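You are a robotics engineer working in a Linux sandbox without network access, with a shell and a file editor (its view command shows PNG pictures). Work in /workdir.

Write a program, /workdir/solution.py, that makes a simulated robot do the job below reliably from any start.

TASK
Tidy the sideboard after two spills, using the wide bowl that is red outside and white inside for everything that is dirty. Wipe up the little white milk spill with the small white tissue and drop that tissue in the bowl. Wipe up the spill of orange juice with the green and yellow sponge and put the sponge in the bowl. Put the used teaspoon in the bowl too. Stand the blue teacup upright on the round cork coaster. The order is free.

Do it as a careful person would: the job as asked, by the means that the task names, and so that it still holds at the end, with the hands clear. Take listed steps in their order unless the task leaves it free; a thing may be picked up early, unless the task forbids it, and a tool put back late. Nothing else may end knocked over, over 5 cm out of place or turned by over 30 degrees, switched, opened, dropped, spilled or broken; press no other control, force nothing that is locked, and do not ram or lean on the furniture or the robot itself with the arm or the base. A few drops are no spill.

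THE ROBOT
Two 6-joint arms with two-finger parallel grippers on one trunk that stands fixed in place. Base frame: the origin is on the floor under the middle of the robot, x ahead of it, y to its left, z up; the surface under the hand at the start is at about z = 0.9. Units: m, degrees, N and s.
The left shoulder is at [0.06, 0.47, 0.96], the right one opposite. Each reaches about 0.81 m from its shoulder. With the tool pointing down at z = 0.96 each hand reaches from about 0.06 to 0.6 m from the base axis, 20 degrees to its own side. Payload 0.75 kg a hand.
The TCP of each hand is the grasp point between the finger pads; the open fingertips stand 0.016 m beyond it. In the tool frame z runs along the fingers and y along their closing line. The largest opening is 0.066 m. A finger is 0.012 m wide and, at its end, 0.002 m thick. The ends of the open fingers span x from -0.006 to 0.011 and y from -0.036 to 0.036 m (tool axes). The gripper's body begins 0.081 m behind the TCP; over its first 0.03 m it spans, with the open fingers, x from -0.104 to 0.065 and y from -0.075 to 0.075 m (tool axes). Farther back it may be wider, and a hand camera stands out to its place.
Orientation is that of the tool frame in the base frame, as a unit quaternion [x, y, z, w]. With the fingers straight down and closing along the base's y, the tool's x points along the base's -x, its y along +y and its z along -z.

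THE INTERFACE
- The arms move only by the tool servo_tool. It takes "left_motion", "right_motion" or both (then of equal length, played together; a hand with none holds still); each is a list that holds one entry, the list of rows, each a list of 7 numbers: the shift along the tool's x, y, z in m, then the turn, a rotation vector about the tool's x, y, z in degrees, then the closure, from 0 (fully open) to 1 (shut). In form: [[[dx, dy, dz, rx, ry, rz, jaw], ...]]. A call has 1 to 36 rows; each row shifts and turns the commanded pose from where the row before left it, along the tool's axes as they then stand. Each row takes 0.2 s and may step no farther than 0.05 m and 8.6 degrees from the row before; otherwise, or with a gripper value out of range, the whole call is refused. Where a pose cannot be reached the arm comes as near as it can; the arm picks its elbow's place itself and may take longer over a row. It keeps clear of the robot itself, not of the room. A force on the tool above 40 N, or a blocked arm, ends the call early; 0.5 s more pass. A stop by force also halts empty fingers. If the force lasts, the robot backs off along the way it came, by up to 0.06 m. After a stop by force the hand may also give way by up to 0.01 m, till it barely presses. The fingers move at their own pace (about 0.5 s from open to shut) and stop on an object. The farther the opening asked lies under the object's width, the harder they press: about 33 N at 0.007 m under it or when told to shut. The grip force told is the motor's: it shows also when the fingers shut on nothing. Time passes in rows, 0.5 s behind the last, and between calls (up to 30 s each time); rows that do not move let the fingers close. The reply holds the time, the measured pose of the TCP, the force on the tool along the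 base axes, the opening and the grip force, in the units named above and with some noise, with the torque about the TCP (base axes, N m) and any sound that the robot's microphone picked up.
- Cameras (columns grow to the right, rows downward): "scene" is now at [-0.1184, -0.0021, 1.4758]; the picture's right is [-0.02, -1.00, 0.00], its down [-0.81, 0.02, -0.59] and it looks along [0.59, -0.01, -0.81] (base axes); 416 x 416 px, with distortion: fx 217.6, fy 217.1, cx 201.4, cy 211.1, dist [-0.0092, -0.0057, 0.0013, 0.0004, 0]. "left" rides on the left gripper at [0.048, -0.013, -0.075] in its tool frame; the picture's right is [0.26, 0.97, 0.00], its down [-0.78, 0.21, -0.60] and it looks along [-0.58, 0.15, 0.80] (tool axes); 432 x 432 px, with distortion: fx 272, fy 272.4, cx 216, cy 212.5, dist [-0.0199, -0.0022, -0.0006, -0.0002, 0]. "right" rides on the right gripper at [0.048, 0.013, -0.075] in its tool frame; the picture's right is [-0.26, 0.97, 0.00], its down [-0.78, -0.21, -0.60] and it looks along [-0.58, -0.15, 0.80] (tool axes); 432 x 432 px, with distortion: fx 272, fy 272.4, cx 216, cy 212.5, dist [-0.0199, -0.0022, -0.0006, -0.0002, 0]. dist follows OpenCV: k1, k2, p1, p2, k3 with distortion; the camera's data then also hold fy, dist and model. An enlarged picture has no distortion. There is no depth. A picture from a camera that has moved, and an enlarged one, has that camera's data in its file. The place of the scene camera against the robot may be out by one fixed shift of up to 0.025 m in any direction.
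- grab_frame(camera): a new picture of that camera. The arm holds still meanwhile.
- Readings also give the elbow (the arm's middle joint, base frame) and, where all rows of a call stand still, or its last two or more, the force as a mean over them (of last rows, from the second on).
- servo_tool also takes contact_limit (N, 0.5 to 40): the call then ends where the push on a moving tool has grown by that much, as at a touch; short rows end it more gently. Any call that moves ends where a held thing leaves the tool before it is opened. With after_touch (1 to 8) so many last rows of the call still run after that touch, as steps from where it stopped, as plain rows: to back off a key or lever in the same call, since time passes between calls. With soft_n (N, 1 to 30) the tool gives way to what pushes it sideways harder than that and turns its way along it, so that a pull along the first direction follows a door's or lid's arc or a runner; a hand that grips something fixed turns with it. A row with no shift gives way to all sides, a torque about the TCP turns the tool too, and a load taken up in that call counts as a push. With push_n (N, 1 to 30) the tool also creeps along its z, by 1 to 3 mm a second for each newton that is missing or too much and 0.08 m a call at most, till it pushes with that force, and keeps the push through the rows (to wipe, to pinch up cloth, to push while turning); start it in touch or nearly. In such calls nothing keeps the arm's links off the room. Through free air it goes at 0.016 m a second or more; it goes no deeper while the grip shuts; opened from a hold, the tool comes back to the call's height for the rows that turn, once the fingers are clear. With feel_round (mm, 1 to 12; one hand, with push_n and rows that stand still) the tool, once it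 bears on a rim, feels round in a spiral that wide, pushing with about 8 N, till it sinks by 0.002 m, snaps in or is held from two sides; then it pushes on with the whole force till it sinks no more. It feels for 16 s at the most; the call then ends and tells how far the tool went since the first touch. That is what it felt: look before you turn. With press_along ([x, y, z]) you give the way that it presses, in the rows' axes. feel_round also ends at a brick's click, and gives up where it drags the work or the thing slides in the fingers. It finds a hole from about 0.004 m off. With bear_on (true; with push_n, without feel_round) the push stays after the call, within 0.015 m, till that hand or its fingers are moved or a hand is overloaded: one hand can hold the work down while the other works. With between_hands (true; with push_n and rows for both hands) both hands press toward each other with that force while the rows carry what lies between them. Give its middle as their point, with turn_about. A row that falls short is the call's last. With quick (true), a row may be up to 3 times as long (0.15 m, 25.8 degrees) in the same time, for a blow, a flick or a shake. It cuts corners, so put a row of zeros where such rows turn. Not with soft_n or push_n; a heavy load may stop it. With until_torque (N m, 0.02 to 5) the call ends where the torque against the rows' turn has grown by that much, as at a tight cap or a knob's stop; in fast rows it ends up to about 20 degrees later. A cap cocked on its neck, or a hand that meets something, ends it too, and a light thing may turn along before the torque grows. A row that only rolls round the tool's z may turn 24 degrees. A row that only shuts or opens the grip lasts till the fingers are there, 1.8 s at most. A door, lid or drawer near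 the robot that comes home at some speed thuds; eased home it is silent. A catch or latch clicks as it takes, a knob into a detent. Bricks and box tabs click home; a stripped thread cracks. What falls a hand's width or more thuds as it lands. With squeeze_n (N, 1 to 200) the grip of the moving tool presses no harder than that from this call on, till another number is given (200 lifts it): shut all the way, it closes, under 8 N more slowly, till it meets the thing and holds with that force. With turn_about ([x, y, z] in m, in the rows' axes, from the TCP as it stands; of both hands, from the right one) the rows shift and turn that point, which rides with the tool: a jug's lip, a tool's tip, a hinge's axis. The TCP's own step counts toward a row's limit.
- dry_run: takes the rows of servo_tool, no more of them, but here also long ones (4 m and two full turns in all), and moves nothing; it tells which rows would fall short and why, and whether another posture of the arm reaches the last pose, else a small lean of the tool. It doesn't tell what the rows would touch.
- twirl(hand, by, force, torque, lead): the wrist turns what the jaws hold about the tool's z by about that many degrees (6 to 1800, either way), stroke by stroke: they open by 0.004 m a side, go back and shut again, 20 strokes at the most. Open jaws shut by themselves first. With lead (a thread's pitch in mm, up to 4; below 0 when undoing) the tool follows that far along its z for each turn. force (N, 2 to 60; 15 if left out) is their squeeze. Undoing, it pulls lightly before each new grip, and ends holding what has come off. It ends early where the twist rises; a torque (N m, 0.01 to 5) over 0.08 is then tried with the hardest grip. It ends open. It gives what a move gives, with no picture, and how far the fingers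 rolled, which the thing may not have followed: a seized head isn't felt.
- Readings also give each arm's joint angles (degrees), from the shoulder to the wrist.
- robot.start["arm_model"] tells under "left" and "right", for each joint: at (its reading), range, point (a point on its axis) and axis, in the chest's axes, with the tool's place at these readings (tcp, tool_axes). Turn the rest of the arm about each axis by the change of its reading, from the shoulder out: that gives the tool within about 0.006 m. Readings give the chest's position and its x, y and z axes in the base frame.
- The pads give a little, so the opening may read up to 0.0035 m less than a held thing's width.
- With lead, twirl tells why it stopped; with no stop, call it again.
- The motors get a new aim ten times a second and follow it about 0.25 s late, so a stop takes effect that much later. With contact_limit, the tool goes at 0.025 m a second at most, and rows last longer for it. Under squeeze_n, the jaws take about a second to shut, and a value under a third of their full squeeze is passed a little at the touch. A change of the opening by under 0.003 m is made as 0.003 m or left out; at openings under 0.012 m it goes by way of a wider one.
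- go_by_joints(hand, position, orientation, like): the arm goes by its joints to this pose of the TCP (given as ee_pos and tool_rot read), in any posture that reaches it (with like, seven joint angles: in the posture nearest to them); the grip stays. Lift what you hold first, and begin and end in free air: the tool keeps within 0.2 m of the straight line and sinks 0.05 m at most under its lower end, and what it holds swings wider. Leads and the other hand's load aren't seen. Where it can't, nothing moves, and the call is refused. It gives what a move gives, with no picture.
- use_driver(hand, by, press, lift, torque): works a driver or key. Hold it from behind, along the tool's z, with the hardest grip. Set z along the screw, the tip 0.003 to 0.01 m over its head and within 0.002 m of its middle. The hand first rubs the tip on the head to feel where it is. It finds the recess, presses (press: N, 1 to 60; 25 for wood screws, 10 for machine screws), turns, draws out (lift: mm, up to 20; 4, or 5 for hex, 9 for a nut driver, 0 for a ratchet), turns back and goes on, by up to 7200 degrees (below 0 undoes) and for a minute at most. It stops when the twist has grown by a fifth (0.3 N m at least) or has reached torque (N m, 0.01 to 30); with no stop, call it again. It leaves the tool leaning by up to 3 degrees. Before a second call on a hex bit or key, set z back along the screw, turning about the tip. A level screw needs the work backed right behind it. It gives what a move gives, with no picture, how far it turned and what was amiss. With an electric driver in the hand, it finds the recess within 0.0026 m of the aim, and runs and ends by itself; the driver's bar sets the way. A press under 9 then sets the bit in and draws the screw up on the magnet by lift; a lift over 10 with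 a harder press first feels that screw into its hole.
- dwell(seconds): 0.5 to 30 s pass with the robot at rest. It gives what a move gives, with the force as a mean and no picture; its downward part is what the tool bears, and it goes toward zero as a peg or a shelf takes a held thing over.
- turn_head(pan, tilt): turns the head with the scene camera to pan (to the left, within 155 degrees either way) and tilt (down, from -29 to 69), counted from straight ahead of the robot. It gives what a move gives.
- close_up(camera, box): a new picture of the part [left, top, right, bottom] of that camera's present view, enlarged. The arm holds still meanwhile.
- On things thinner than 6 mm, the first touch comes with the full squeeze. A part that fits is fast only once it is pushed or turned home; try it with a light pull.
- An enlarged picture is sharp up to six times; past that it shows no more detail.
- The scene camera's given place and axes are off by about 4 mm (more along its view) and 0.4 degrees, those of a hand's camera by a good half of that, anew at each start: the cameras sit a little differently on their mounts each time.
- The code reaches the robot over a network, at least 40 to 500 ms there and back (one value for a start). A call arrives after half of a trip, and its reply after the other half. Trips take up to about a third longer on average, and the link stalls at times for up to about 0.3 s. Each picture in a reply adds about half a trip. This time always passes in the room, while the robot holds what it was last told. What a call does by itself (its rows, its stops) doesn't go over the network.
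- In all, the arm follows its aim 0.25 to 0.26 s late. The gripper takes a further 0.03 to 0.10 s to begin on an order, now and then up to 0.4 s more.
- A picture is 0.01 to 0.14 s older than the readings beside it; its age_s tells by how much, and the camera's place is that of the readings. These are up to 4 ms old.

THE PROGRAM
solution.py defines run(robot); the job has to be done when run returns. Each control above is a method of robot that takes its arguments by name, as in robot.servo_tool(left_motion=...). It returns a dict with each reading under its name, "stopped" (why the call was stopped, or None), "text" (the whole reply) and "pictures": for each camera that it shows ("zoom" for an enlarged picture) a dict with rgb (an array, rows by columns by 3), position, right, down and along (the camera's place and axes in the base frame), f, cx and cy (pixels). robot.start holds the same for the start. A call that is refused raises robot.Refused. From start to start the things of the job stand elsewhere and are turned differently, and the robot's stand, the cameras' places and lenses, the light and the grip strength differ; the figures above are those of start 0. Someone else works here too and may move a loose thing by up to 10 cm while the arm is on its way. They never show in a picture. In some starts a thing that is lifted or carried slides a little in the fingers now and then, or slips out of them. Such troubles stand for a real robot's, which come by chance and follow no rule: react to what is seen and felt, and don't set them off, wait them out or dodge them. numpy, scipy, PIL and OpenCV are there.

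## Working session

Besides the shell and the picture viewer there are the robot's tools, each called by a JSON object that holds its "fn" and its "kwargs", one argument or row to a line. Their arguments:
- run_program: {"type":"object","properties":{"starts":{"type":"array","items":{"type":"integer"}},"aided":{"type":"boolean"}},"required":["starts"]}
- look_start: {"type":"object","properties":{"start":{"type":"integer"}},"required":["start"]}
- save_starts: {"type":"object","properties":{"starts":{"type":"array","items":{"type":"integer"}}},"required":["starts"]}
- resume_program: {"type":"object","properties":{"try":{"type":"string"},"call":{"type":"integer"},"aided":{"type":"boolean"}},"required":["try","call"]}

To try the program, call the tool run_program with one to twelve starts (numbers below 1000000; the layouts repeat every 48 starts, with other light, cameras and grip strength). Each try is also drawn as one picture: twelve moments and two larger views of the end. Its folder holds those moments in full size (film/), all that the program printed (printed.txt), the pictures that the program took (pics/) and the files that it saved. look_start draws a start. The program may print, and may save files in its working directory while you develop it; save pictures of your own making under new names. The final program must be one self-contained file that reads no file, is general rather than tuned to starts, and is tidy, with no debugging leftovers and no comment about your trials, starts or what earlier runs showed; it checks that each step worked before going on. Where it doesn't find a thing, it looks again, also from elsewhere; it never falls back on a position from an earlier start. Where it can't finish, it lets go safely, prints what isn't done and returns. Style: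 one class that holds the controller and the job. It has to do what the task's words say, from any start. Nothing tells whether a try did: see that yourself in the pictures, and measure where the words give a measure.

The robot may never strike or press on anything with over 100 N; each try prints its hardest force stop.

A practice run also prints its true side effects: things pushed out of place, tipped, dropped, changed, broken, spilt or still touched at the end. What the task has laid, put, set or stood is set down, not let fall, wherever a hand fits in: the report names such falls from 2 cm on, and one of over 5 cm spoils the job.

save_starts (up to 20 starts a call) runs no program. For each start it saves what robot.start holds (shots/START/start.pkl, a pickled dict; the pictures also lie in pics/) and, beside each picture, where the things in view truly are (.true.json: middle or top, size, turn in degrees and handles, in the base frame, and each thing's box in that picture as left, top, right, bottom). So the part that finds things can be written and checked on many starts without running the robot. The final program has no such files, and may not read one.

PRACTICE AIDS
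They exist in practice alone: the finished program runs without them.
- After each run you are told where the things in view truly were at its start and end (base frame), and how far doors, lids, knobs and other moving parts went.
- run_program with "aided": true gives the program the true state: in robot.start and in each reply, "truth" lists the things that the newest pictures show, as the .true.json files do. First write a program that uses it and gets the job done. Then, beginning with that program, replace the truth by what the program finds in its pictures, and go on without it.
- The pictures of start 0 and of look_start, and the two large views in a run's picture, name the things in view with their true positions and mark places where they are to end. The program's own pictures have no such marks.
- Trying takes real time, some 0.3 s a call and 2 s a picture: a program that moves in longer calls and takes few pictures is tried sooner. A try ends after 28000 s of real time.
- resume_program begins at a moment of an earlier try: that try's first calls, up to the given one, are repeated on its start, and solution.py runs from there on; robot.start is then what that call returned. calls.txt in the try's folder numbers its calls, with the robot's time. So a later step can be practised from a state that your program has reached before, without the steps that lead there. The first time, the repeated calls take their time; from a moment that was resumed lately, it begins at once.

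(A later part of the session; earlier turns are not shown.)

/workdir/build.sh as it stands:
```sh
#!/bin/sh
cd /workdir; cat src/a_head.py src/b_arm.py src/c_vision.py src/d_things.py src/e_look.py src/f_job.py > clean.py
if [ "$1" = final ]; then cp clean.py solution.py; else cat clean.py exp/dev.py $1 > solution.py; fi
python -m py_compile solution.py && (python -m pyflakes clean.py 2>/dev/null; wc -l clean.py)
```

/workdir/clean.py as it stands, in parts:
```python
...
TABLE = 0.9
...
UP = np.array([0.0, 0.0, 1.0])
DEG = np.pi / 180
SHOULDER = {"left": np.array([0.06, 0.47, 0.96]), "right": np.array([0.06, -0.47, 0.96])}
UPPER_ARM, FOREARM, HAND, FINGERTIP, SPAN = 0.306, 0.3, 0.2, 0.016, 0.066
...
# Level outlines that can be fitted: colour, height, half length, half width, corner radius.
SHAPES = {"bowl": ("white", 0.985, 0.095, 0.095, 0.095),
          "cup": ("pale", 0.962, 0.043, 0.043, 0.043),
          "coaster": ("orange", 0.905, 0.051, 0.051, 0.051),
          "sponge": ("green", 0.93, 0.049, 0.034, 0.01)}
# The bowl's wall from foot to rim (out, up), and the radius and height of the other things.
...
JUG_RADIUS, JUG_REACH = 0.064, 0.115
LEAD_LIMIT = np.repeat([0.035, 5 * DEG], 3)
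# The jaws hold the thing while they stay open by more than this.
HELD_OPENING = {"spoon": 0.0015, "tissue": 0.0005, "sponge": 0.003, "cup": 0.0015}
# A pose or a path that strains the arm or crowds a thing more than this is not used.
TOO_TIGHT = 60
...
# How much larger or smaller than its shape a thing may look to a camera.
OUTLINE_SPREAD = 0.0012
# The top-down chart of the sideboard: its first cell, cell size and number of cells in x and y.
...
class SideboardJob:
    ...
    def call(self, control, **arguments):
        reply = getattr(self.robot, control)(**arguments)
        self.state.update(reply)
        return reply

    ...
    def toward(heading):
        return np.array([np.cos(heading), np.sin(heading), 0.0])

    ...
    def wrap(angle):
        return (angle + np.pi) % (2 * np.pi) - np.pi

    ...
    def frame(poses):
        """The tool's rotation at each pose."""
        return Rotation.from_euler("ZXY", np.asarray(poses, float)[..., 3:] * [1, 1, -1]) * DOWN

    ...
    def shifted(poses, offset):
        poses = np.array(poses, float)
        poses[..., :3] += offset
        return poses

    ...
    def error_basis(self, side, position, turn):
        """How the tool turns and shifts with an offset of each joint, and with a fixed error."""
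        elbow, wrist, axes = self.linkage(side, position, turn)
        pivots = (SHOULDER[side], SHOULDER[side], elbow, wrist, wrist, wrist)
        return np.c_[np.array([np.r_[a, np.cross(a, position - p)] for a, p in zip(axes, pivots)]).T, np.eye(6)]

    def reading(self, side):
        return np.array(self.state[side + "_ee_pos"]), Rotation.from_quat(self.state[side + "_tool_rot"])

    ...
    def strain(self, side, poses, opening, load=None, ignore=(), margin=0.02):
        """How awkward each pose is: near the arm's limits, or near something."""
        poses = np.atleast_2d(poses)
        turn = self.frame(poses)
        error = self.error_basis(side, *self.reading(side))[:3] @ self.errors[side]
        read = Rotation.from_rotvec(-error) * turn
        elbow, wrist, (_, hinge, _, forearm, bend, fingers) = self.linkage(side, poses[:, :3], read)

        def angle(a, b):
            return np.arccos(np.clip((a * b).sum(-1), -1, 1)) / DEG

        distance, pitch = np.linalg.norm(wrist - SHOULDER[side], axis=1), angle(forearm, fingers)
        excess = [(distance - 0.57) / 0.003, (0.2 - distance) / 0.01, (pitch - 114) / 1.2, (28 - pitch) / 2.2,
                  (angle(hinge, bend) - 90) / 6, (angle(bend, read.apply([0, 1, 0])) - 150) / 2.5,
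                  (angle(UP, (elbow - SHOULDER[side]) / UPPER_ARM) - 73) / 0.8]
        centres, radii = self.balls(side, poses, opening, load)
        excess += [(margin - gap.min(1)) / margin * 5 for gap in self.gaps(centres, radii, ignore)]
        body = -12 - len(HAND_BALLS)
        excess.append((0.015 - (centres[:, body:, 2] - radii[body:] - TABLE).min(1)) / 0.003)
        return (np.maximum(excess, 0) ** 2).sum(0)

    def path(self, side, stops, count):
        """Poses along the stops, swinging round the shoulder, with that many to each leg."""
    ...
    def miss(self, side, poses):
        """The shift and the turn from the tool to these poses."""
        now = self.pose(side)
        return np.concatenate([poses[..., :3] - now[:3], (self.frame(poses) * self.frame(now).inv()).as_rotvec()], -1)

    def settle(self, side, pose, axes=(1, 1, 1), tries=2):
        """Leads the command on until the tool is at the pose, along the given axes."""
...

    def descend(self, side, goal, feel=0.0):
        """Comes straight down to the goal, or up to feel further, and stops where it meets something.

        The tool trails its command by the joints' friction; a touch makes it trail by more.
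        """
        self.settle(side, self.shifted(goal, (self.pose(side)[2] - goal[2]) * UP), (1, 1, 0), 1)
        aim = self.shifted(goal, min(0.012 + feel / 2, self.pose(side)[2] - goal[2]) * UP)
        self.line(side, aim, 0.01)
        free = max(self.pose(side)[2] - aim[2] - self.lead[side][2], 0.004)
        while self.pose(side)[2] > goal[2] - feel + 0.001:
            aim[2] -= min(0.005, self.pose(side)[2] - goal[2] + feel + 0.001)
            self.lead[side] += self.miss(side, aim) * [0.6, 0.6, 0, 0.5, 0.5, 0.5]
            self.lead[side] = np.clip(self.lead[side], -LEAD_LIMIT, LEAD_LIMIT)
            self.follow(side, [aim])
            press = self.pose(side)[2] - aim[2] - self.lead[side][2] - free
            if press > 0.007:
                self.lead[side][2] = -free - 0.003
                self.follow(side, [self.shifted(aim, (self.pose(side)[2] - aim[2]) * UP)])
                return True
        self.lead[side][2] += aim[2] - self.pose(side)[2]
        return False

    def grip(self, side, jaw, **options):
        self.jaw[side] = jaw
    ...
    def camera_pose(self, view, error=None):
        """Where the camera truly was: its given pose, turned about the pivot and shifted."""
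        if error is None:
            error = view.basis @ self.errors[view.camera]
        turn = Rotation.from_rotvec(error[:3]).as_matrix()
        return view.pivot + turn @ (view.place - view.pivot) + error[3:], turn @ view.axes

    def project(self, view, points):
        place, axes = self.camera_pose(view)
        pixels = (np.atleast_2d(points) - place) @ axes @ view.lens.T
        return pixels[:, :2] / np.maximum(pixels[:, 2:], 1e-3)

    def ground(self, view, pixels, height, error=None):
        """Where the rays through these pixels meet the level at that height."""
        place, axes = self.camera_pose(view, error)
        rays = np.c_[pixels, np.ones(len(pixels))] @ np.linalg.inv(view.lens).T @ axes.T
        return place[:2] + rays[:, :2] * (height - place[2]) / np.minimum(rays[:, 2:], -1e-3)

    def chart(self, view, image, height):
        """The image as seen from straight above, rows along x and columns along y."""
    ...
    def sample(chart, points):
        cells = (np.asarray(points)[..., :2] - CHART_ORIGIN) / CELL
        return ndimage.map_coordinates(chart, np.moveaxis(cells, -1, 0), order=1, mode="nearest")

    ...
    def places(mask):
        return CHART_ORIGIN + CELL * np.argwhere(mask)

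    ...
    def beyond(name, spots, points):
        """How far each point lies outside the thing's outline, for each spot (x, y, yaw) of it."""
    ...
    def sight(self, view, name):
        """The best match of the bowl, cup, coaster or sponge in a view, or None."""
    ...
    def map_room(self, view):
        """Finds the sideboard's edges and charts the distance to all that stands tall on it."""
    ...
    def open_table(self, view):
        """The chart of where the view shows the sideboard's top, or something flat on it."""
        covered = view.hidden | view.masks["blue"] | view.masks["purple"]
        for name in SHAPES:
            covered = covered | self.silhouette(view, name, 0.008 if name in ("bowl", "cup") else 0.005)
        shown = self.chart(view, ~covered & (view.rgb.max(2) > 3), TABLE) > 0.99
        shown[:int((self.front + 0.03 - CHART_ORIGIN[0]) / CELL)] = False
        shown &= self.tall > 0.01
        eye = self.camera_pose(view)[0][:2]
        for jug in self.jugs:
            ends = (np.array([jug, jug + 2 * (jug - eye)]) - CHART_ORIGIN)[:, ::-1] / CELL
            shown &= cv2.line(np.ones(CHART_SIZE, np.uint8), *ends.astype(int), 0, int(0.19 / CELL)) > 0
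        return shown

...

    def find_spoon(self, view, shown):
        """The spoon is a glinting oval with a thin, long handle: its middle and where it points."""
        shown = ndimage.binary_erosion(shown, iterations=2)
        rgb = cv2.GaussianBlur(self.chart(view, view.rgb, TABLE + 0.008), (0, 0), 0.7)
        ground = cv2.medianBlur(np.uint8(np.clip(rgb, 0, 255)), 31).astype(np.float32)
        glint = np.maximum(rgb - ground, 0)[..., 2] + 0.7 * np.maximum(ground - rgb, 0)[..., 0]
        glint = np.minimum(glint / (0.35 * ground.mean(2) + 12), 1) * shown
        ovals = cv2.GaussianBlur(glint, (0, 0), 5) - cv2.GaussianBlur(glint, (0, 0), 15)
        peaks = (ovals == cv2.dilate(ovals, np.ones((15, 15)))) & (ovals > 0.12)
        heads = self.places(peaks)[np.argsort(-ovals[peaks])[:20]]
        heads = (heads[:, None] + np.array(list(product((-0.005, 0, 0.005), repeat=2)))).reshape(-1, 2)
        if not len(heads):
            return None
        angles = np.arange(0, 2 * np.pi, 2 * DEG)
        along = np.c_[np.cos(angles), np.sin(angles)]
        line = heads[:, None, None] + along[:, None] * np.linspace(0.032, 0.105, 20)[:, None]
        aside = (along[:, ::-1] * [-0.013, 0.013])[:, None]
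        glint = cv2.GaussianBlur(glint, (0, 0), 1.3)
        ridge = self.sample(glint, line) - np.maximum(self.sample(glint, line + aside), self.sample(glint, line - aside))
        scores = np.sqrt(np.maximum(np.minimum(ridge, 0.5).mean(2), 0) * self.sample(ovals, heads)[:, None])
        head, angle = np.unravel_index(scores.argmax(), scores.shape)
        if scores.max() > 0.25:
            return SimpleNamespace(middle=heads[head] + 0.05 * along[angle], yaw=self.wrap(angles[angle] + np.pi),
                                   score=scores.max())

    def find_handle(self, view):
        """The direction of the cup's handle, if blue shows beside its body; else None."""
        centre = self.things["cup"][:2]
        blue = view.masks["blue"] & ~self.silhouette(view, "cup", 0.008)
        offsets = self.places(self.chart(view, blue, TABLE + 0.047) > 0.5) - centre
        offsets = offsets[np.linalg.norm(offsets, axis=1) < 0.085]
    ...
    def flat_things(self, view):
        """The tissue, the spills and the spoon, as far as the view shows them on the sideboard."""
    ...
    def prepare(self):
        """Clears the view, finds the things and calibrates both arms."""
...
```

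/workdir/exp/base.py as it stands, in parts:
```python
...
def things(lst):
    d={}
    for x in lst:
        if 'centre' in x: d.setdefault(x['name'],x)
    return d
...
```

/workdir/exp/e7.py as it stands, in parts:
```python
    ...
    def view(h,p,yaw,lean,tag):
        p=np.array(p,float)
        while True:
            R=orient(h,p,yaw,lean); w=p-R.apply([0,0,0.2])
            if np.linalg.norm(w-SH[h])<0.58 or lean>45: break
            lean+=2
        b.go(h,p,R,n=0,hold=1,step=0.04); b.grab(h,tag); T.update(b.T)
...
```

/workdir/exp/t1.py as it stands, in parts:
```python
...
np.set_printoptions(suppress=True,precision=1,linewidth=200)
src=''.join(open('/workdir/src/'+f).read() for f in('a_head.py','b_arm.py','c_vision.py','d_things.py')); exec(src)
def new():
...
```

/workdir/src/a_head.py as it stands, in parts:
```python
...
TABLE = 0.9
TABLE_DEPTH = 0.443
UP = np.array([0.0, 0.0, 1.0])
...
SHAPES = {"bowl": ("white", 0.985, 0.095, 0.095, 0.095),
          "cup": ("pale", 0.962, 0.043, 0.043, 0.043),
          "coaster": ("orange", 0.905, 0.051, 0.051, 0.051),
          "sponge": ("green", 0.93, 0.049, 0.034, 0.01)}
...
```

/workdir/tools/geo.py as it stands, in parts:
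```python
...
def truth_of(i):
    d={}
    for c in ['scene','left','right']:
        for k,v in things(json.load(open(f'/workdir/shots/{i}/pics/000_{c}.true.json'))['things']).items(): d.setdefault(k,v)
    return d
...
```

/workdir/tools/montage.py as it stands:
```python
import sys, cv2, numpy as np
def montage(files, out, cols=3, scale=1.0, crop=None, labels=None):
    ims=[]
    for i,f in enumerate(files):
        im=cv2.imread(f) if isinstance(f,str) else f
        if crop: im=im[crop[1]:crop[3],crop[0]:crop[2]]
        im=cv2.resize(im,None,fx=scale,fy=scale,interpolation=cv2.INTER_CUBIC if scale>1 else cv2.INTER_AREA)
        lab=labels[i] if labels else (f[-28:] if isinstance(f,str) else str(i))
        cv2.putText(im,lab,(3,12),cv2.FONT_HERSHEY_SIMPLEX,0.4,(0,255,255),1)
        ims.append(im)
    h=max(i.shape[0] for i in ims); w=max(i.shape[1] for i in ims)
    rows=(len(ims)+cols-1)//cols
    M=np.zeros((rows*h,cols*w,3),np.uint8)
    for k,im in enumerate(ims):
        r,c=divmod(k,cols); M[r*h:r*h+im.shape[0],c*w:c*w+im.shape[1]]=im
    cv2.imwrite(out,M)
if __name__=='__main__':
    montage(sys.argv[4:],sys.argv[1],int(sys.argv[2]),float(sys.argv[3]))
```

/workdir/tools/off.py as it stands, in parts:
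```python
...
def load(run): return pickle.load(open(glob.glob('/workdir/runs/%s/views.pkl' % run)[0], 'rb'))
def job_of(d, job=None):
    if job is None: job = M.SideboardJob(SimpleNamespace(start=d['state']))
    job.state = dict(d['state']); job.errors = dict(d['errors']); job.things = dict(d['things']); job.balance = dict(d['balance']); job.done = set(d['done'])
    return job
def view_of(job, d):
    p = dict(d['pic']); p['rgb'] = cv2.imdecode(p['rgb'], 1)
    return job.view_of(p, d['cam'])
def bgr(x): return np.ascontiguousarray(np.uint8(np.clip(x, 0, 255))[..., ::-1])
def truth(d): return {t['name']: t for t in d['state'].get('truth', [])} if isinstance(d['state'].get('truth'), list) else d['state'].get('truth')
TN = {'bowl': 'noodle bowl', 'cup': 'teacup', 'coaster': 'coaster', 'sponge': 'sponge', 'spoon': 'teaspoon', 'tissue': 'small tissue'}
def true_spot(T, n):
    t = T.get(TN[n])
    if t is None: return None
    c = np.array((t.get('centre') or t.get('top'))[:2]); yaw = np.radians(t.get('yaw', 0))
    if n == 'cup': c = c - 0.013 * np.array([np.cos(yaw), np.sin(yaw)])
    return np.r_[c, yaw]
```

```bash
cd /workdir; sed -i 's/("pale", 0.962, 0.043, 0.043, 0.043)/("pale", 0.962, 0.0422, 0.0422, 0.0422)/; s/("orange", 0.905, 0.051, 0.051, 0.051)/("orange", 0.905, 0.0503, 0.0503, 0.0503)/; s/^TABLE_DEPTH = 0.443/TABLE_DEPTH = 0.45/' src/a_head.py; ./build.sh; cat > exp/t5.py <<'E'
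import sys; sys.path.insert(0,'/workdir/tools')
from off import *
ims=[];lab=[]
def crop(job,v,c,yaw,h=0.908):
    u,w=np.meshgrid(np.arange(-0.09,0.09,0.00075),np.arange(-0.035,0.035,0.00075)); a=job.toward(yaw)[:2]; b=job.toward(yaw-np.pi/2)[:2]
    P=c[:2]+u[...,None]*a+w[...,None]*b; px=job.project(v,np.c_[P.reshape(-1,2),np.full(u.size,h)]).reshape(*u.shape,2).astype(np.float32)
    return bgr(1.5*cv2.remap(v.rgb,px,None,cv2.INTER_CUBIC))
for d in pickle.load(open('exp/set.pkl','rb')):
    job=job_of(d); v=view_of(job,d); t=true_spot(d['T'],'spoon'); ims.append(crop(job,v,t,t[2])); lab.append(d['name'][4:]+' %.0f'%np.degrees(t[2]))
for r,n,c in (('016_start0',102,[0.488,0.857,-2.478]),('016_start2',107,[0.484,0.974,0.663]),('016_start5',101,[0.397,0.557,-2.723]),('016_start6',154,[0.61,0.857,0.838])):
    d=[d for d in load(r) if d['n']==n][0]; job=job_of(d); ims.append(crop(job,view_of(job,d),np.array(c),c[2])); lab.append('false')
for r in ('016_start0','016_start2','016_start5','016_start6'):
    d=[d for d in load(r) if d['n']>70 and d['cam']!='scene'][0]; job=job_of(d); t=true_spot(truth(d),'spoon'); ims.append(crop(job,view_of(job,d),t,t[2])); lab.append('hand')
montage(ims,'view/a.png',5,1.1,labels=lab)
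E
python exp/t5.py
```

```text
1273 clean.py
```

View /workdir/view/a.png

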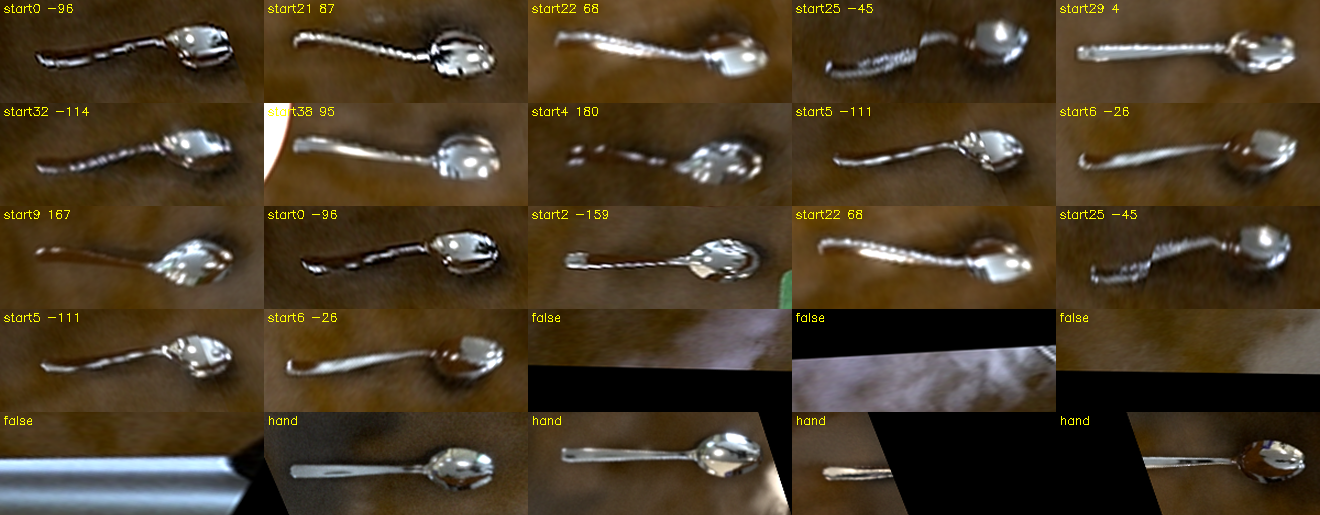

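```bash
cd /workdir; for k in 014 015 016; do python -c "
import json;p=json.load(open('runs/016_start25/pics/${k}_zoom.json'));print({k:p[k] for k in p if k in('f','fy','cx','cy','position','along')})"; done; python -c "
import json;p=json.load(open('runs/016_start25/pics/013_scene.json'));print(p)"; python - <<'E'
import sys,glob,json; sys.path.insert(0,'/workdir/tools')
from montage import montage
fs=[]
for r in sorted(glob.glob('/workdir/runs/016_*')): fs.append(sorted(glob.glob(r+'/pics/*_scene.png'))[2])
montage(fs,'/workdir/view/a.png',3,1.0,crop=(0,60,416,300))
E
```

```text
{'position': [-0.1122, 0.0313, 1.4904], 'along': [0.6709, 0.2217, -0.7077], 'f': 589.2, 'cx': 593.6, 'cy': 173.7}
{'position': [-0.1122, 0.0313, 1.4904], 'along': [0.6709, 0.2217, -0.7077], 'f': 602.9, 'cx': 188.4, 'cy': 172.8}
{'position': [-0.1122, 0.0313, 1.4904], 'along': [0.6709, 0.2217, -0.7077], 'f': 587.4, 'cx': -215.2, 'cy': 173.7}
{'position': [-0.1122, 0.0313, 1.4904], 'right': [0.3138, -0.9495, 0.0], 'down': [-0.6719, -0.2221, -0.7065], 'along': [0.6709, 0.2217, -0.7077], 'f': 203.7, 'cx': 201.4, 'cy': 211.1, 'fy': 203.2, 'dist': [-0.0092, -0.0057, 0.0013, 0.0004, 0], 'model': 'radial', 'age_s': 0.116}
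```

View /workdir/view/a.png

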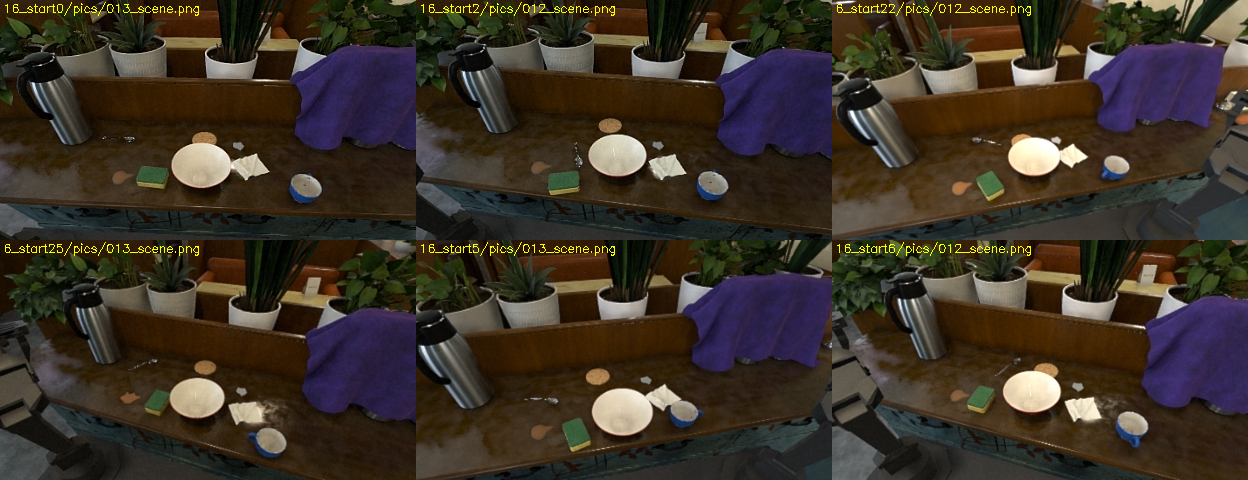

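```bash
cd /workdir; cat > exp/mkset.py <<'E'
"""perception set: per run the views of prepare(), strips rebuilt from the tiles in pics/"""
import sys,json; sys.path.insert(0,'/workdir/tools')
from off import *
from geo import truth_of, load as loadpic
from scipy.optimize import least_squares
def strip_of(tiles):
    mid=tiles[1]; h,w=mid['rgb'].shape[:2]; s=np.zeros((h,3*w,3),np.uint8); cx=mid['cx']+w
    for t in (tiles[0],tiles[2],mid):
        k=mid['f']/t['f']; cv2.warpAffine(t['rgb'],np.float32([[k,0,cx-k*t['cx']],[0,k,mid['cy']-k*t['cy']]]),s.shape[1::-1],s,cv2.INTER_LINEAR,cv2.BORDER_TRANSPARENT)
    return dict(mid,cx=cx,rgb=cv2.imencode('.png',s)[1])
Z={"scene": np.zeros(6), "left": np.zeros(12), "right": np.zeros(12)}
out=[]; full={}
for r in sorted(glob.glob('runs/011_*')):
    L=pickle.load(open(r+'/log.pkl','rb')); s=int(r.split('start')[1])
    out.append(dict(name=r[5:],start=s,cam='scene',pic=strip_of([l['pic'] for l in L[1:4]]),state=L[1]['state'],errors=Z,things={},balance={},done=set()))
for r in sorted(glob.glob('runs/01[56]_*')):
    D=pickle.load(open(r+'/views.pkl','rb')); zs=sorted(glob.glob(r+'/pics/*_zoom.png'),key=lambda f:int(f.split('/')[-1].split('_')[0])); k=0
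    for d in D:
        if d['cam']=='scene':
            if 3*k+3<=len(zs): d['pic']=strip_of([loadpic(f[:-4]) for f in zs[3*k:3*k+3]])
            else: print('missing',r,k)
            k+=1
    pickle.dump(D,open(r+'/views.pkl','wb'))
    w=loadpic(sorted(glob.glob(r+'/pics/*_scene.png'))[2][:-4]); w['rgb']=cv2.imencode('.png',w['rgb'])[1]
    out.append(dict(D[18],name=r[5:],start=int(r.split('start')[1]),things={},wide=w))
X=[]
for d in out:
    T=truth_of(d['start']); job=job_of(d); v=view_of(job,d); S=[s for s in (job.sight(v,n) for n in M.SHAPES) if s and TN[s.name] in T]
    def res(p):
        o=[]
        for k,s in enumerate(S):
            sp=true_spot(T,s.name); sp[2]=s.spot[2]
            o.append((job.beyond(s.name,sp,job.ground(v,s.pixels,M.SHAPES[s.name][1],p[:6]))-p[6+k])/0.001/np.sqrt(len(s.pixels))*3)
        return np.r_[np.concatenate(o),p[:3]/(0.4*M.DEG),p[3:6]/0.015]
    r=least_squares(res,np.zeros(6+len(S))); X.append(np.r_[r.x,r.cost]) if len(S)==4 else print('only',len(S))
    d['errors']=dict(d['errors'],scene=r.x[:6]); d['T']=T
X=np.array(X)*([57]*3+[1000]*7+[1]); print('mean',X.mean(0)); print('std',X.std(0))
pickle.dump(out,open('exp/set.pkl','wb'))
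E
python exp/mkset.py 2>&1 | tail
```

```text
mean [ 0.113  0.035 -0.1    1.11   4.818  3.859 -0.83   1.025 -0.561 -0.286 11.496]
std [0.208 0.248 0.155 8.239 8.374 2.939 0.21  0.188 0.551 0.246 2.89 ]
```

```bash
cd /workdir; cp -r src /tmp/src_v1; cat > tools/ed.py <<'E'
def sub(f,a,b):
    f='/workdir/src/'+f+'.py' if '/' not in f else f
    s=open(f).read(); assert s.count(a)==1,(f,a[:60],s.count(a)); open(f,'w').write(s.replace(a,b))
def method(f,name,text):
    """replace a whole method (with its decorator) by text"""
    import re
    f='/workdir/src/'+f+'.py'; s=open(f).read()
    m=re.search(r'(    @staticmethod\n)?    def %s\(.*?(?=\n(?:    @staticmethod\n)?    def |\n    # -----|\n\ndef run|\Z)'%name,s,re.S); assert m,name
    open(f,'w').write(s[:m.start()]+text.lstrip('\n')+s[m.end()+(0 if text else 1):])
E
python - <<'E'
import sys; sys.path.insert(0,'/workdir/tools')
from ed import *
sub('a_head','("white", 0.985, 0.095, 0.095, 0.095)','("white", 0.985, 0.0942, 0.0942, 0.0942)')
sub('a_head','0.0422, 0.0422, 0.0422','0.0432, 0.0432, 0.0432')
sub('a_head','0.0503, 0.0503, 0.0503','0.05, 0.05, 0.05')
sub('a_head','0.049, 0.034, 0.01','0.0487, 0.0337, 0.01')
sub('a_head','OUTLINE_SPREAD = 0.0012','OUTLINE_SPREAD = 0.0008')
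sub('a_head','''# The jaws hold the thing while they stay open by more than this.
HELD_OPENING = {"spoon": 0.0015, "tissue": 0.0005, "sponge": 0.003, "cup": 0.0015}
''','''# The wrist is never sent farther than this from the shoulder.
FULL_STRETCH = 0.593
# Shut jaws hold something while they stay open by more than this.
HELD_OPENING = 0.0005
''')
sub('b_arm','''        excess = [(distance - 0.57) / 0.003, (0.2 - distance) / 0.01, (pitch - 114) / 1.2, (28 - pitch) / 2.2,
''','''        excess = [(distance - 0.545) / 0.008, (distance - 0.578) / 0.0015, (0.2 - distance) / 0.01,
                  (pitch - 114) / 1.2, (28 - pitch) / 2.2,
''')
method('b_arm','follow','''
    def follow(self, side, poses):
        """Sends the tool through the poses, led by what makes up for the joints' lag.

        Tells whether it went all the way; raises where the load is lost or the arm meets something.
        """
        position, turn = self.command[side]
        rows, reached = [], []
        for pose in poses:
            error = self.error_basis(side, pose[:3], self.frame(pose)) @ self.errors[side]
            aim = Rotation.from_rotvec(self.lead[side][3:] - error[:3]) * self.frame(pose)
            span = pose[:3] - error[3:] + self.lead[side][:3] - aim.apply(HAND * UP) - SHOULDER[side]
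            span *= min(FULL_STRETCH / np.linalg.norm(span), 1)
            shift, twist = SHOULDER[side] + span + aim.apply(HAND * UP) - position, (turn.inv() * aim).as_rotvec()
            parts = int(max(np.linalg.norm(shift) / 0.045, np.linalg.norm(twist) / (8 * DEG))) + 1
            for _ in range(parts):
                rows.append(np.r_[turn.inv().apply(shift / parts), twist / parts / DEG, self.jaw[side]].tolist())
                position, turn = position + shift / parts, turn * Rotation.from_rotvec(twist / parts)
                reached.append((position, turn))
        for first in range(0, len(rows), 36):
            reply = self.call("servo_tool", **{side + "_motion": [rows[first:first + 36]]})
            self.command[side] = reached[:first + 36][-1]
            cut_short = reply["stopped"] or "out of reach" in reply["text"]
            if cut_short:
                self.command[side], self.lead[side] = self.reading(side), np.zeros(6)
                break
        load = self.load[side]
        if load and not self.holds(side):
            self.load[side] = None
            raise RuntimeError("the %s slipped out of the hand" % load.name)
        if reply["stopped"] and "held thing" not in reply["stopped"]:
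            raise RuntimeError("the %s arm met something" % side)
        return not cut_short
''')
method('b_arm','descend','''
    def descend(self, side, goal, feel=0.0):
        """Comes straight down to the goal, or up to feel further, and rests lightly on what it meets.

        The tool trails its command by the joints' friction; a touch makes it trail by more.
        """
        self.settle(side, self.shifted(goal, (self.pose(side)[2] - goal[2]) * UP), (1, 1, 0), 1)
        aim = self.shifted(goal, min(0.012 + feel / 2, self.pose(side)[2] - goal[2]) * UP)
        self.line(side, aim, 0.01)
        free = max(self.pose(side)[2] - aim[2] - self.lead[side][2], 0.004)
        for _ in range(15):
            if self.pose(side)[2] < goal[2] - feel + 0.001:
                self.lead[side][2] += aim[2] - self.pose(side)[2]
                return
            aim[2] -= min(0.005, self.pose(side)[2] - goal[2] + feel + 0.001)
            lead = self.lead[side] + self.miss(side, aim) * [0.5, 0.5, 0, 0.5, 0.5, 0.5]
            self.lead[side] = np.clip(lead, -LEAD_LIMIT, LEAD_LIMIT)
            self.follow(side, [aim])
            if self.pose(side)[2] - aim[2] - self.lead[side][2] > free + 0.007:
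                break
        self.lead[side][2] = 0.0
        self.follow(side, [self.shifted(aim, (self.pose(side)[2] - aim[2]) * UP)])
''')
method('b_arm','holds','''
    def holds(self, side):
        return self.state[side + "_opening"] > HELD_OPENING
''')
method('d_things','find_spoon','''
    def find_spoon(self, view, shown):
        """The spoon is a glinting oval with a thin, long handle that slopes down from its neck."""
        rgb = cv2.GaussianBlur(self.chart(view, view.rgb, TABLE + 0.008), (0, 0), 0.7)
        shown = ndimage.binary_erosion(shown, iterations=8)
        rgb = rgb[tuple(ndimage.distance_transform_edt(~shown, return_distances=False, return_indices=True))]
        ground = cv2.medianBlur(np.uint8(np.clip(rgb, 0, 255)), 31).astype(np.float32)
        glint = np.maximum(rgb - ground, 0)[..., 2] + 0.7 * np.maximum(ground - rgb, 0)[..., 0]
        glint = np.minimum(glint / (0.35 * ground.mean(2) + 12), 1) * shown
        ovals = cv2.GaussianBlur(glint, (0, 0), 5) - cv2.GaussianBlur(glint, (0, 0), 15)
        peaks = (ovals == cv2.dilate(ovals, np.ones((15, 15)))) & (ovals > 0.1)
        heads = self.places(peaks)[np.argsort(-ovals[peaks])[:20]]
        heads = (heads[:, None] + np.array(list(product(np.arange(-3, 4) * 0.003, repeat=2)))).reshape(-1, 2)
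        if not len(heads):
            return None
        angles = np.arange(0, 2 * np.pi, 2 * DEG)
        along = np.c_[np.cos(angles), np.sin(angles)]
        eye = self.camera_pose(view)[0]
        slant = ((heads - eye[:2]) / (eye[2] - TABLE))[:, None, None] * np.linspace(0.004, -0.006, 20)[:, None]
        line = heads[:, None, None] + along[:, None] * np.linspace(0.03, 0.11, 20)[:, None] + slant
        aside = (along[:, ::-1] * [-0.012, 0.012])[:, None]
        glint = cv2.GaussianBlur(glint, (0, 0), 1.3)
        flanks = np.maximum(self.sample(glint, line + aside), self.sample(glint, line - aside))
        ridge = np.minimum(self.sample(glint, line) - flanks, 0.5).mean(2)
        scores = np.sqrt(np.maximum(ridge * self.sample(ovals, heads)[:, None], 0))
        head, angle = np.unravel_index(scores.argmax(), scores.shape)
        if scores.max() < SPOON_LIKENESS:
            return None
        return SimpleNamespace(middle=heads[head] + 0.048 * along[angle], yaw=angles[angle] - np.pi, score=scores.max())
''')
sub('a_head','LEAD_LIMIT =','SPOON_LIKENESS = 0.25\nLEAD_LIMIT =')
E
./build.sh; cat > exp/t6.py <<'E'
import sys; sys.path.insert(0,'/workdir/tools')
from off import *
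import time
M.SPOON_LIKENESS=0.0
for d in pickle.load(open('exp/set.pkl','rb')):
    job=job_of(d); v=view_of(job,d); T=d['T']; tx=np.array(T['small tissue']['centre'][:2]); line=d['name'][4:]
    if 'wide' in d:
        job.map_room(view_of(job,dict(d,pic=d['wide']))); line+=' front%+.3f jug%s'%(job.front-tx[0]+0.189,[(j-tx).round(3).tolist() for j in job.jugs])
    else: job.map_room(v)
    job.jugs=[tx+[0.148,0.705]]
    for n in M.SHAPES: job.things[n]=job.sight(v,n).spot
    t0=time.time(); F=job.flat_things(v); s=F['spoon']; t=true_spot(T,'spoon'); a=job.toward(t[2])[:2]; e=s.middle-t[:2]
    line+=' spoon %.2f u%.0f w%.0f a%.0f'%(s.score,1000*e@a,1000*(a[0]*e[1]-a[1]*e[0]),np.degrees(job.wrap(s.yaw-t[2])))
    ot=job.open_table
    def ot2(view):
        m=ot(view).astype(np.uint8); ends=(np.array([t[:2]-0.07*a,t[:2]+0.07*a])-M.CHART_ORIGIN)[:,::-1]/M.CELL
        return cv2.line(m,*ends.astype(int),0,36)>0
    job.open_table=ot2; f=job.flat_things(v).get('spoon'); line+=' false %.2f %s'%(f.score,f.middle.round(2)) if f else ''
    line+=' |'+' '.join('%s%s A%.0f w%.1f'%(n[:2],(1000*(F[n].middle-tx)).round(0).astype(int),F[n].area*1e4,F[n].whole) for n in F if n!='spoon')
    print(line)
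E
python exp/t6.py
```

```text
1287 clean.py
start0 spoon 0.48 u4 w-0 a6 false 0.24 [0.49 0.86] |ti[ 5 -1] A93 w0.8 mi[111  32] A12 w1.0 ju[-65 456] A22 w1.0
start21 spoon 0.22 u477 w161 a137 false 0.22 [0.45 0.84] |ti[ 5 -1] A95 w0.9 mi[110  32] A14 w1.0 ju[-65 456] A28 w1.0
start22 spoon 0.48 u5 w-0 a-2 false 0.17 [0.44 0.37] |ti[ 6 -9] A87 w0.8 mi[111  30] A14 w0.8 ju[-66 455] A29 w1.0
start25 spoon 0.51 u4 w0 a5 false 0.30 [0.47 0.89] |ti[ 7 -7] A111 w1.0 mi[112  32] A13 w1.0 ju[-68 453] A27 w1.0
start29 spoon 0.49 u7 w-0 a-2 false 0.23 [0.4  0.84] |ti[4 0] A97 w0.9 mi[110  32] A14 w1.0 ju[-65 455] A27 w1.0
start32 spoon 0.47 u1 w-1 a8 false 0.23 [0.41 0.81] |ti[6 0] A97 w0.9 mi[111  32] A14 w1.0 ju[-68 453] A30 w1.0
start38 spoon 0.47 u4 w-3 a-3 false 0.18 [0.49 0.79] |ti[ 5 -1] A94 w0.9 mi[111  32] A14 w1.0 ju[-65 455] A26 w1.0
start4 spoon 0.43 u-4 w3 a0 false 0.24 [0.38 0.75] |ti[5 0] A98 w1.0 mi[111  31] A13 w1.0 ju[-65 456] A21 w0.9
start5 spoon 0.51 u-3 w1 a5 false 0.16 [ 0.52 -0.39] |ti[ 8 -1] A85 w0.7 mi[112  33] A13 w1.0 ju[-66 454] A25 w1.0
start6 spoon 0.49 u9 w1 a2 false 0.31 [0.36 0.83] |ti[ 6 -1] A97 w1.0 mi[111  32] A14 w1.0 ju[-66 455] A27 w0.9
start9 front+0.001 jug[[0.146, 0.731]] spoon 0.30 u-8 w6 a-3 false 0.23 [0.36 0.78] |ti[ 6 -1] A97 w1.0 mi[111  31] A13 w1.0 ju[-65 455] A26 w1.0
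start0 front+0.001 jug[[0.146, 0.731]] spoon 0.35 u-12 w-0 a6 false 0.22 [0.39 0.77] |ti[ 5 -1] A93 w0.8 mi[111  32] A13 w1.0 ju[-65 456] A23 w1.0
start2 front+0.001 jug[[0.154, 0.719]] spoon 0.51 u-3 w-0 a3 false 0.32 [0.45 0.8 ] |ti[5 0] A96 w1.0 mi[111  32] A13 w1.0 ju[-65 456] A23 w1.0
start22 front+0.002 jug[[0.146, 0.722]] spoon 0.48 u10 w-1 a-2 false 0.17 [0.38 0.57] |ti[ 6 -9] A87 w0.8 mi[111  31] A14 w0.8 ju[-66 455] A28 w1.0
start25 front+0.001 jug[[0.14, 0.733]] spoon 0.52 u8 w2 a3 false 0.28 [0.46 0.84] |ti[ 7 -7] A111 w1.0 mi[113  32] A13 w1.0 ju[-68 453] A27 w1.0
start5 front+0.002 jug[[0.149, 0.722]] spoon 0.49 u-3 w1 a5 false 0.15 [0.44 0.37] |ti[8 0] A85 w0.7 mi[111  33] A13 w1.0 ju[-65 455] A25 w1.0
start6 front+0.001 jug[[0.141, 0.73]] spoon 0.48 u9 w-1 a4 false 0.28 [0.36 0.83] |ti[ 7 -1] A97 w1.0 mi[111  32] A13 w1.0 ju[-65 454] A25 w0.9
```

```bash
cd /workdir; python - <<'E'
import sys; sys.path.insert(0,'/workdir/tools')
from ed import *
sub('d_things','binary_erosion(shown, iterations=8)','binary_erosion(shown, iterations=2)')
sub('d_things','ovals = cv2.GaussianBlur(glint, (0, 0), 5) - cv2.GaussianBlur(glint, (0, 0), 15)','ovals = cv2.GaussianBlur(glint, (0, 0), 6) - 1.3 * cv2.GaussianBlur(glint, (0, 0), 20)')
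sub('d_things','self.sample(glint, line) - flanks, 0.5','self.sample(glint, line) - 2 * flanks, 0.5')
sub('d_things','np.sqrt(np.maximum(ridge * self.sample(ovals, heads)[:, None], 0))','np.sqrt(np.maximum(ridge, 0) * np.maximum(self.sample(ovals, heads), 0)[:, None])')
sub('d_things','''        shown = self.chart(view, ~covered & (view.rgb.max(2) > 3), TABLE) > 0.99
''','''        inside = ndimage.binary_erosion(ndimage.binary_fill_holes(view.rgb.max(2) > 0), iterations=3)
        shown = self.chart(view, ~covered & inside, TABLE) > 0.99
''')
E
./build.sh; sed -i "s/^    line+=' |'/    if 0: line+=' |'/" exp/t6.py; python exp/t6.py | sed 's/front.*\]\]//'
```

```text
1288 clean.py
start0 spoon 0.36 u0 w1 a4 false 0.17 [0.49 0.86]
start21 spoon 0.39 u-3 w2 a-5 false 0.19 [0.63 1.03]
start22 spoon 0.35 u-4 w1 a-2 false 0.08 [0.65 0.73]
start25 spoon 0.44 u5 w1 a5 false 0.16 [0.4 0.1]
start29 spoon 0.44 u-3 w-1 a-2 false 0.16 [0.59 1.03]
start32 spoon 0.39 u-1 w-3 a6 false 0.16 [0.61 1.08]
start38 spoon 0.46 u-0 w-1 a-3 false 0.10 [ 0.36 -0.1 ]
start4 spoon 0.35 u-3 w3 a0 false 0.12 [0.56 1.09]
start5 spoon 0.46 u1 w1 a5 false 0.13 [ 0.5  -0.24]
start6 spoon 0.38 u7 w-0 a4 false 0.20 [0.41 0.1 ]
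start9  spoon 0.13 u104 w-780 a39 false 0.13 [0.58 1.04]
start0  spoon 0.33 u0 w1 a4 false 0.13 [0.48 0.83]
start2  spoon 0.44 u-3 w-2 a1 false 0.15 [0.56 1.1 ]
start22  spoon 0.34 u-6 w2 a-2 false 0.08 [ 0.55 -0.22]
start25  spoon 0.43 u7 w1 a3 false 0.15 [0.46 0.84]
start5  spoon 0.44 u1 w1 a5 false 0.11 [ 0.26 -0.22]
start6  spoon 0.38 u2 w-1 a2 false 0.22 [0.41 0.1 ]
```

```bash
cd /workdir; cat > exp/t7.py <<'E'
import sys; sys.path.insert(0,'/workdir/tools')
from off import *
from geo import truth_of
out=[]
def add(name,job,v,T,jug=True):
    tx=np.array(T['small tissue']['centre'][:2]); job.jugs=[tx+[0.148,0.715]]
    got={}
    job.find_spoon=lambda view,shown: got.update(shown=shown.copy())
    job.done=set(); job.flat_things(v)
    out.append(dict(name=name,rgb=np.uint8(np.clip(job.chart(v,v.rgb,0.908),0,255)),shown=got['shown'],eye=job.camera_pose(v)[0],t=true_spot(T,'spoon')))
for d in pickle.load(open('exp/set.pkl','rb')):
    job=job_of(d); v=view_of(job,d); T=d['T']
    job.map_room(view_of(job,dict(d,pic=d['wide'])) if 'wide' in d else v)
    for n in M.SHAPES: job.things[n]=job.sight(v,n).spot
    add(d['name'][4:],job,v,T)
    if 'wide' in d:
        D=load(d['name']); things=dict(job.things)
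        for h in D[:22]:
            if h['cam']!='scene':
                job_of(h,job); job.errors=D[18]['errors']; job.things=things; add(d['name'][4:]+' '+h['cam'][0]+str(h['n']),job,view_of(job,h),T)
pickle.dump(out,open('/tmp/spoonset.pkl','wb')); print(len(out))
E
python exp/t7.py; cat > exp/t8.py <<'E'
import sys; sys.path.insert(0,'/workdir/tools')
from off import *
from scipy import ndimage
from itertools import product
J=M.SideboardJob; DEG=M.DEG
S=pickle.load(open('/tmp/spoonset.pkl','rb'))
for s in S:
    sh=ndimage.binary_erosion(s['shown'],iterations=2); s['sh']=sh
    rgb=cv2.GaussianBlur(s['rgb'].astype(np.float32),(0,0),0.7); s['f']=rgb[tuple(ndimage.distance_transform_edt(~sh,return_distances=False,return_indices=True))]
    s['g']=cv2.medianBlur(np.uint8(s['f']),31).astype(np.float32)
    t=s['t']; s['vis']=J.sample(sh.astype(float),t[:2]+np.linspace(-.065,.065,14)[:,None]*J.toward(t[2])[:2]).mean()
def score(s,dark,fl,sur,base,edge):
    rgb,ground=s['f'],s['g']
    glint=np.maximum(rgb-ground,0)[...,2]+dark*np.maximum(ground-rgb,0)[...,:2].mean(2)
    if edge:
        L=rgb.mean(2); glint=glint*(1-edge/2)+edge*np.hypot(cv2.Sobel(L,-1,1,0),cv2.Sobel(L,-1,0,1))/4
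    glint=np.minimum(glint/(0.35*ground.mean(2)+12),1)*s['sh']
    ovals=cv2.GaussianBlur(glint,(0,0),6)-sur*cv2.GaussianBlur(glint,(0,0),20)
    peaks=(ovals==cv2.dilate(ovals,np.ones((15,15))))&(ovals>0.1)
    heads=J.places(peaks)[np.argsort(-ovals[peaks])[:10]]
    heads=(heads[:,None]+np.array(list(product(np.arange(-2,3)*0.004,repeat=2)))).reshape(-1,2)
    if not len(heads): return 0,0
    angles=np.arange(0,2*np.pi,3*DEG); along=np.c_[np.cos(angles),np.sin(angles)]; eye=s['eye']
    slant=((heads-eye[:2])/(eye[2]-.9))[:,None,None]*np.linspace(0.004,-0.006,14)[:,None]
    line=heads[:,None,None]+along[:,None]*np.linspace(0.03,0.11,14)[:,None]+slant
    aside=(along[:,::-1]*[-0.012,0.012])[:,None]; glint=cv2.GaussianBlur(glint,(0,0),1.3)
    ridge=np.minimum(J.sample(glint,line)-fl*np.maximum(J.sample(glint,line+aside),J.sample(glint,line-aside)),0.5).mean(2)
    sc=np.sqrt(np.maximum(ridge+base,0)*np.maximum(J.sample(ovals,heads),0)[:,None])
    t=s['t']; near=np.linalg.norm(heads-t[:2],axis=1)<0.1
    good=(np.linalg.norm(heads-t[:2]-0.046*J.toward(t[2])[:2],axis=1)<0.02)[:,None]&(np.abs(J.wrap(angles+np.pi-t[2]))<15*DEG)
    return (sc*good).max(),(sc*~near[:,None]).max()
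for p in eval(sys.argv[1]):
    R=[(s['name'],s['vis'],*score(s,*p)) for s in S]
    print(p,'true',[(n,round(float(t),2)) for n,v,t,f in sorted([r for r in R if r[1]>0.9],key=lambda r:r[2])[:4]],'false',[(n,round(float(f),2)) for n,v,t,f in sorted(R,key=lambda r:-r[3])[:4]],flush=True)
E
python exp/t8.py "[(0.7,2,1.3,0,0),(1.4,1.5,1.3,0,0),(1.4,1.5,1.3,0.1,0),(1,1.5,1.3,0,1),(1,1,1.6,0,1),(1,1.5,1.3,0,2),(1,1,1.6,0.1,2)]"
```

```text
78
(0.7, 2, 1.3, 0, 0) true [('start9', 0.0), ('start9 l20', 0.0), ('start9 l26', 0.0), ('start2 l20', 0.0)] false [('start5 l76', 0.3), ('start22 l32', 0.27), ('start25 r63', 0.23), ('start5 r51', 0.22)]
(1.4, 1.5, 1.3, 0, 0) true [('start9 l20', 0.0), ('start2 l20', 0.0), ('start25 r45', 0.0), ('start9 l26', 0.07)] false [('start22 r51', 0.36), ('start5 l76', 0.34), ('start25 r63', 0.27), ('start6', 0.26)]
(1.4, 1.5, 1.3, 0.1, 0) true [('start9 l20', 0.0), ('start2 l20', 0.0), ('start25 r45', 0.14), ('start9 l26', 0.21)] false [('start22 r51', 0.42), ('start5 l76', 0.38), ('start25 r63', 0.34), ('start6', 0.31)]
(1, 1.5, 1.3, 0, 1) true [('start2 l20', 0.0), ('start25 r45', 0.0), ('start9 l20', 0.05), ('start25 r51', 0.12)] false [('start0 l76', 0.43), ('start22 r51', 0.39), ('start5 r51', 0.37), ('start5 l76', 0.36)]
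(1, 1, 1.6, 0, 1) true [('start9 l20', 0.0), ('start2 l20', 0.11), ('start25 r45', 0.18), ('start25 r51', 0.24)] false [('start0 l76', 0.41), ('start22 r51', 0.35), ('start5 r51', 0.33), ('start5 l76', 0.32)]
(1, 1.5, 1.3, 0, 2) true [('start9 l20', 0.0), ('start2 l20', 0.0), ('start25 r45', 0.0), ('start25 r51', 0.0)] false [('start0 l76', 0.43), ('start22 r51', 0.38), ('start5 r51', 0.37), ('start5 l76', 0.34)]
(1, 1, 1.6, 0.1, 2) true [('start9 l20', 0.0), ('start25 r45', 0.06), ('start25 r51', 0.16), ('start2 l20', 0.18)] false [('start0 l76', 0.45), ('start5 r51', 0.39), ('start22 r51', 0.36), ('start22 l38', 0.35)]
```

```bash
cd /workdir; cat > exp/t9.py <<'E'
import sys; sys.argv=['','[]']; exec(open('exp/t8.py').read())
ims=[];lab=[]
for s in S:
    if s['name'] in ('start9','start9 l20','start9 l26','start2 l20','start25 r45','start25 r51','start5 l76','start22 r51','start0 l76','start22 l32'):
        im=s['rgb'].copy(); im[~s['sh']]=im[~s['sh']]//2+np.uint8([0,50,50]); c=int((s['t'][1]+0.9)/M.CELL); c=max(c,350)
        ims.append(bgr(1.3*im[60:390,c-330:c+130][::-1,::-1])); lab.append(s['name'])
montage(ims,'view/a.png',4,0.75,labels=lab)
E
python exp/t9.py
```

```text
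(no output)
```

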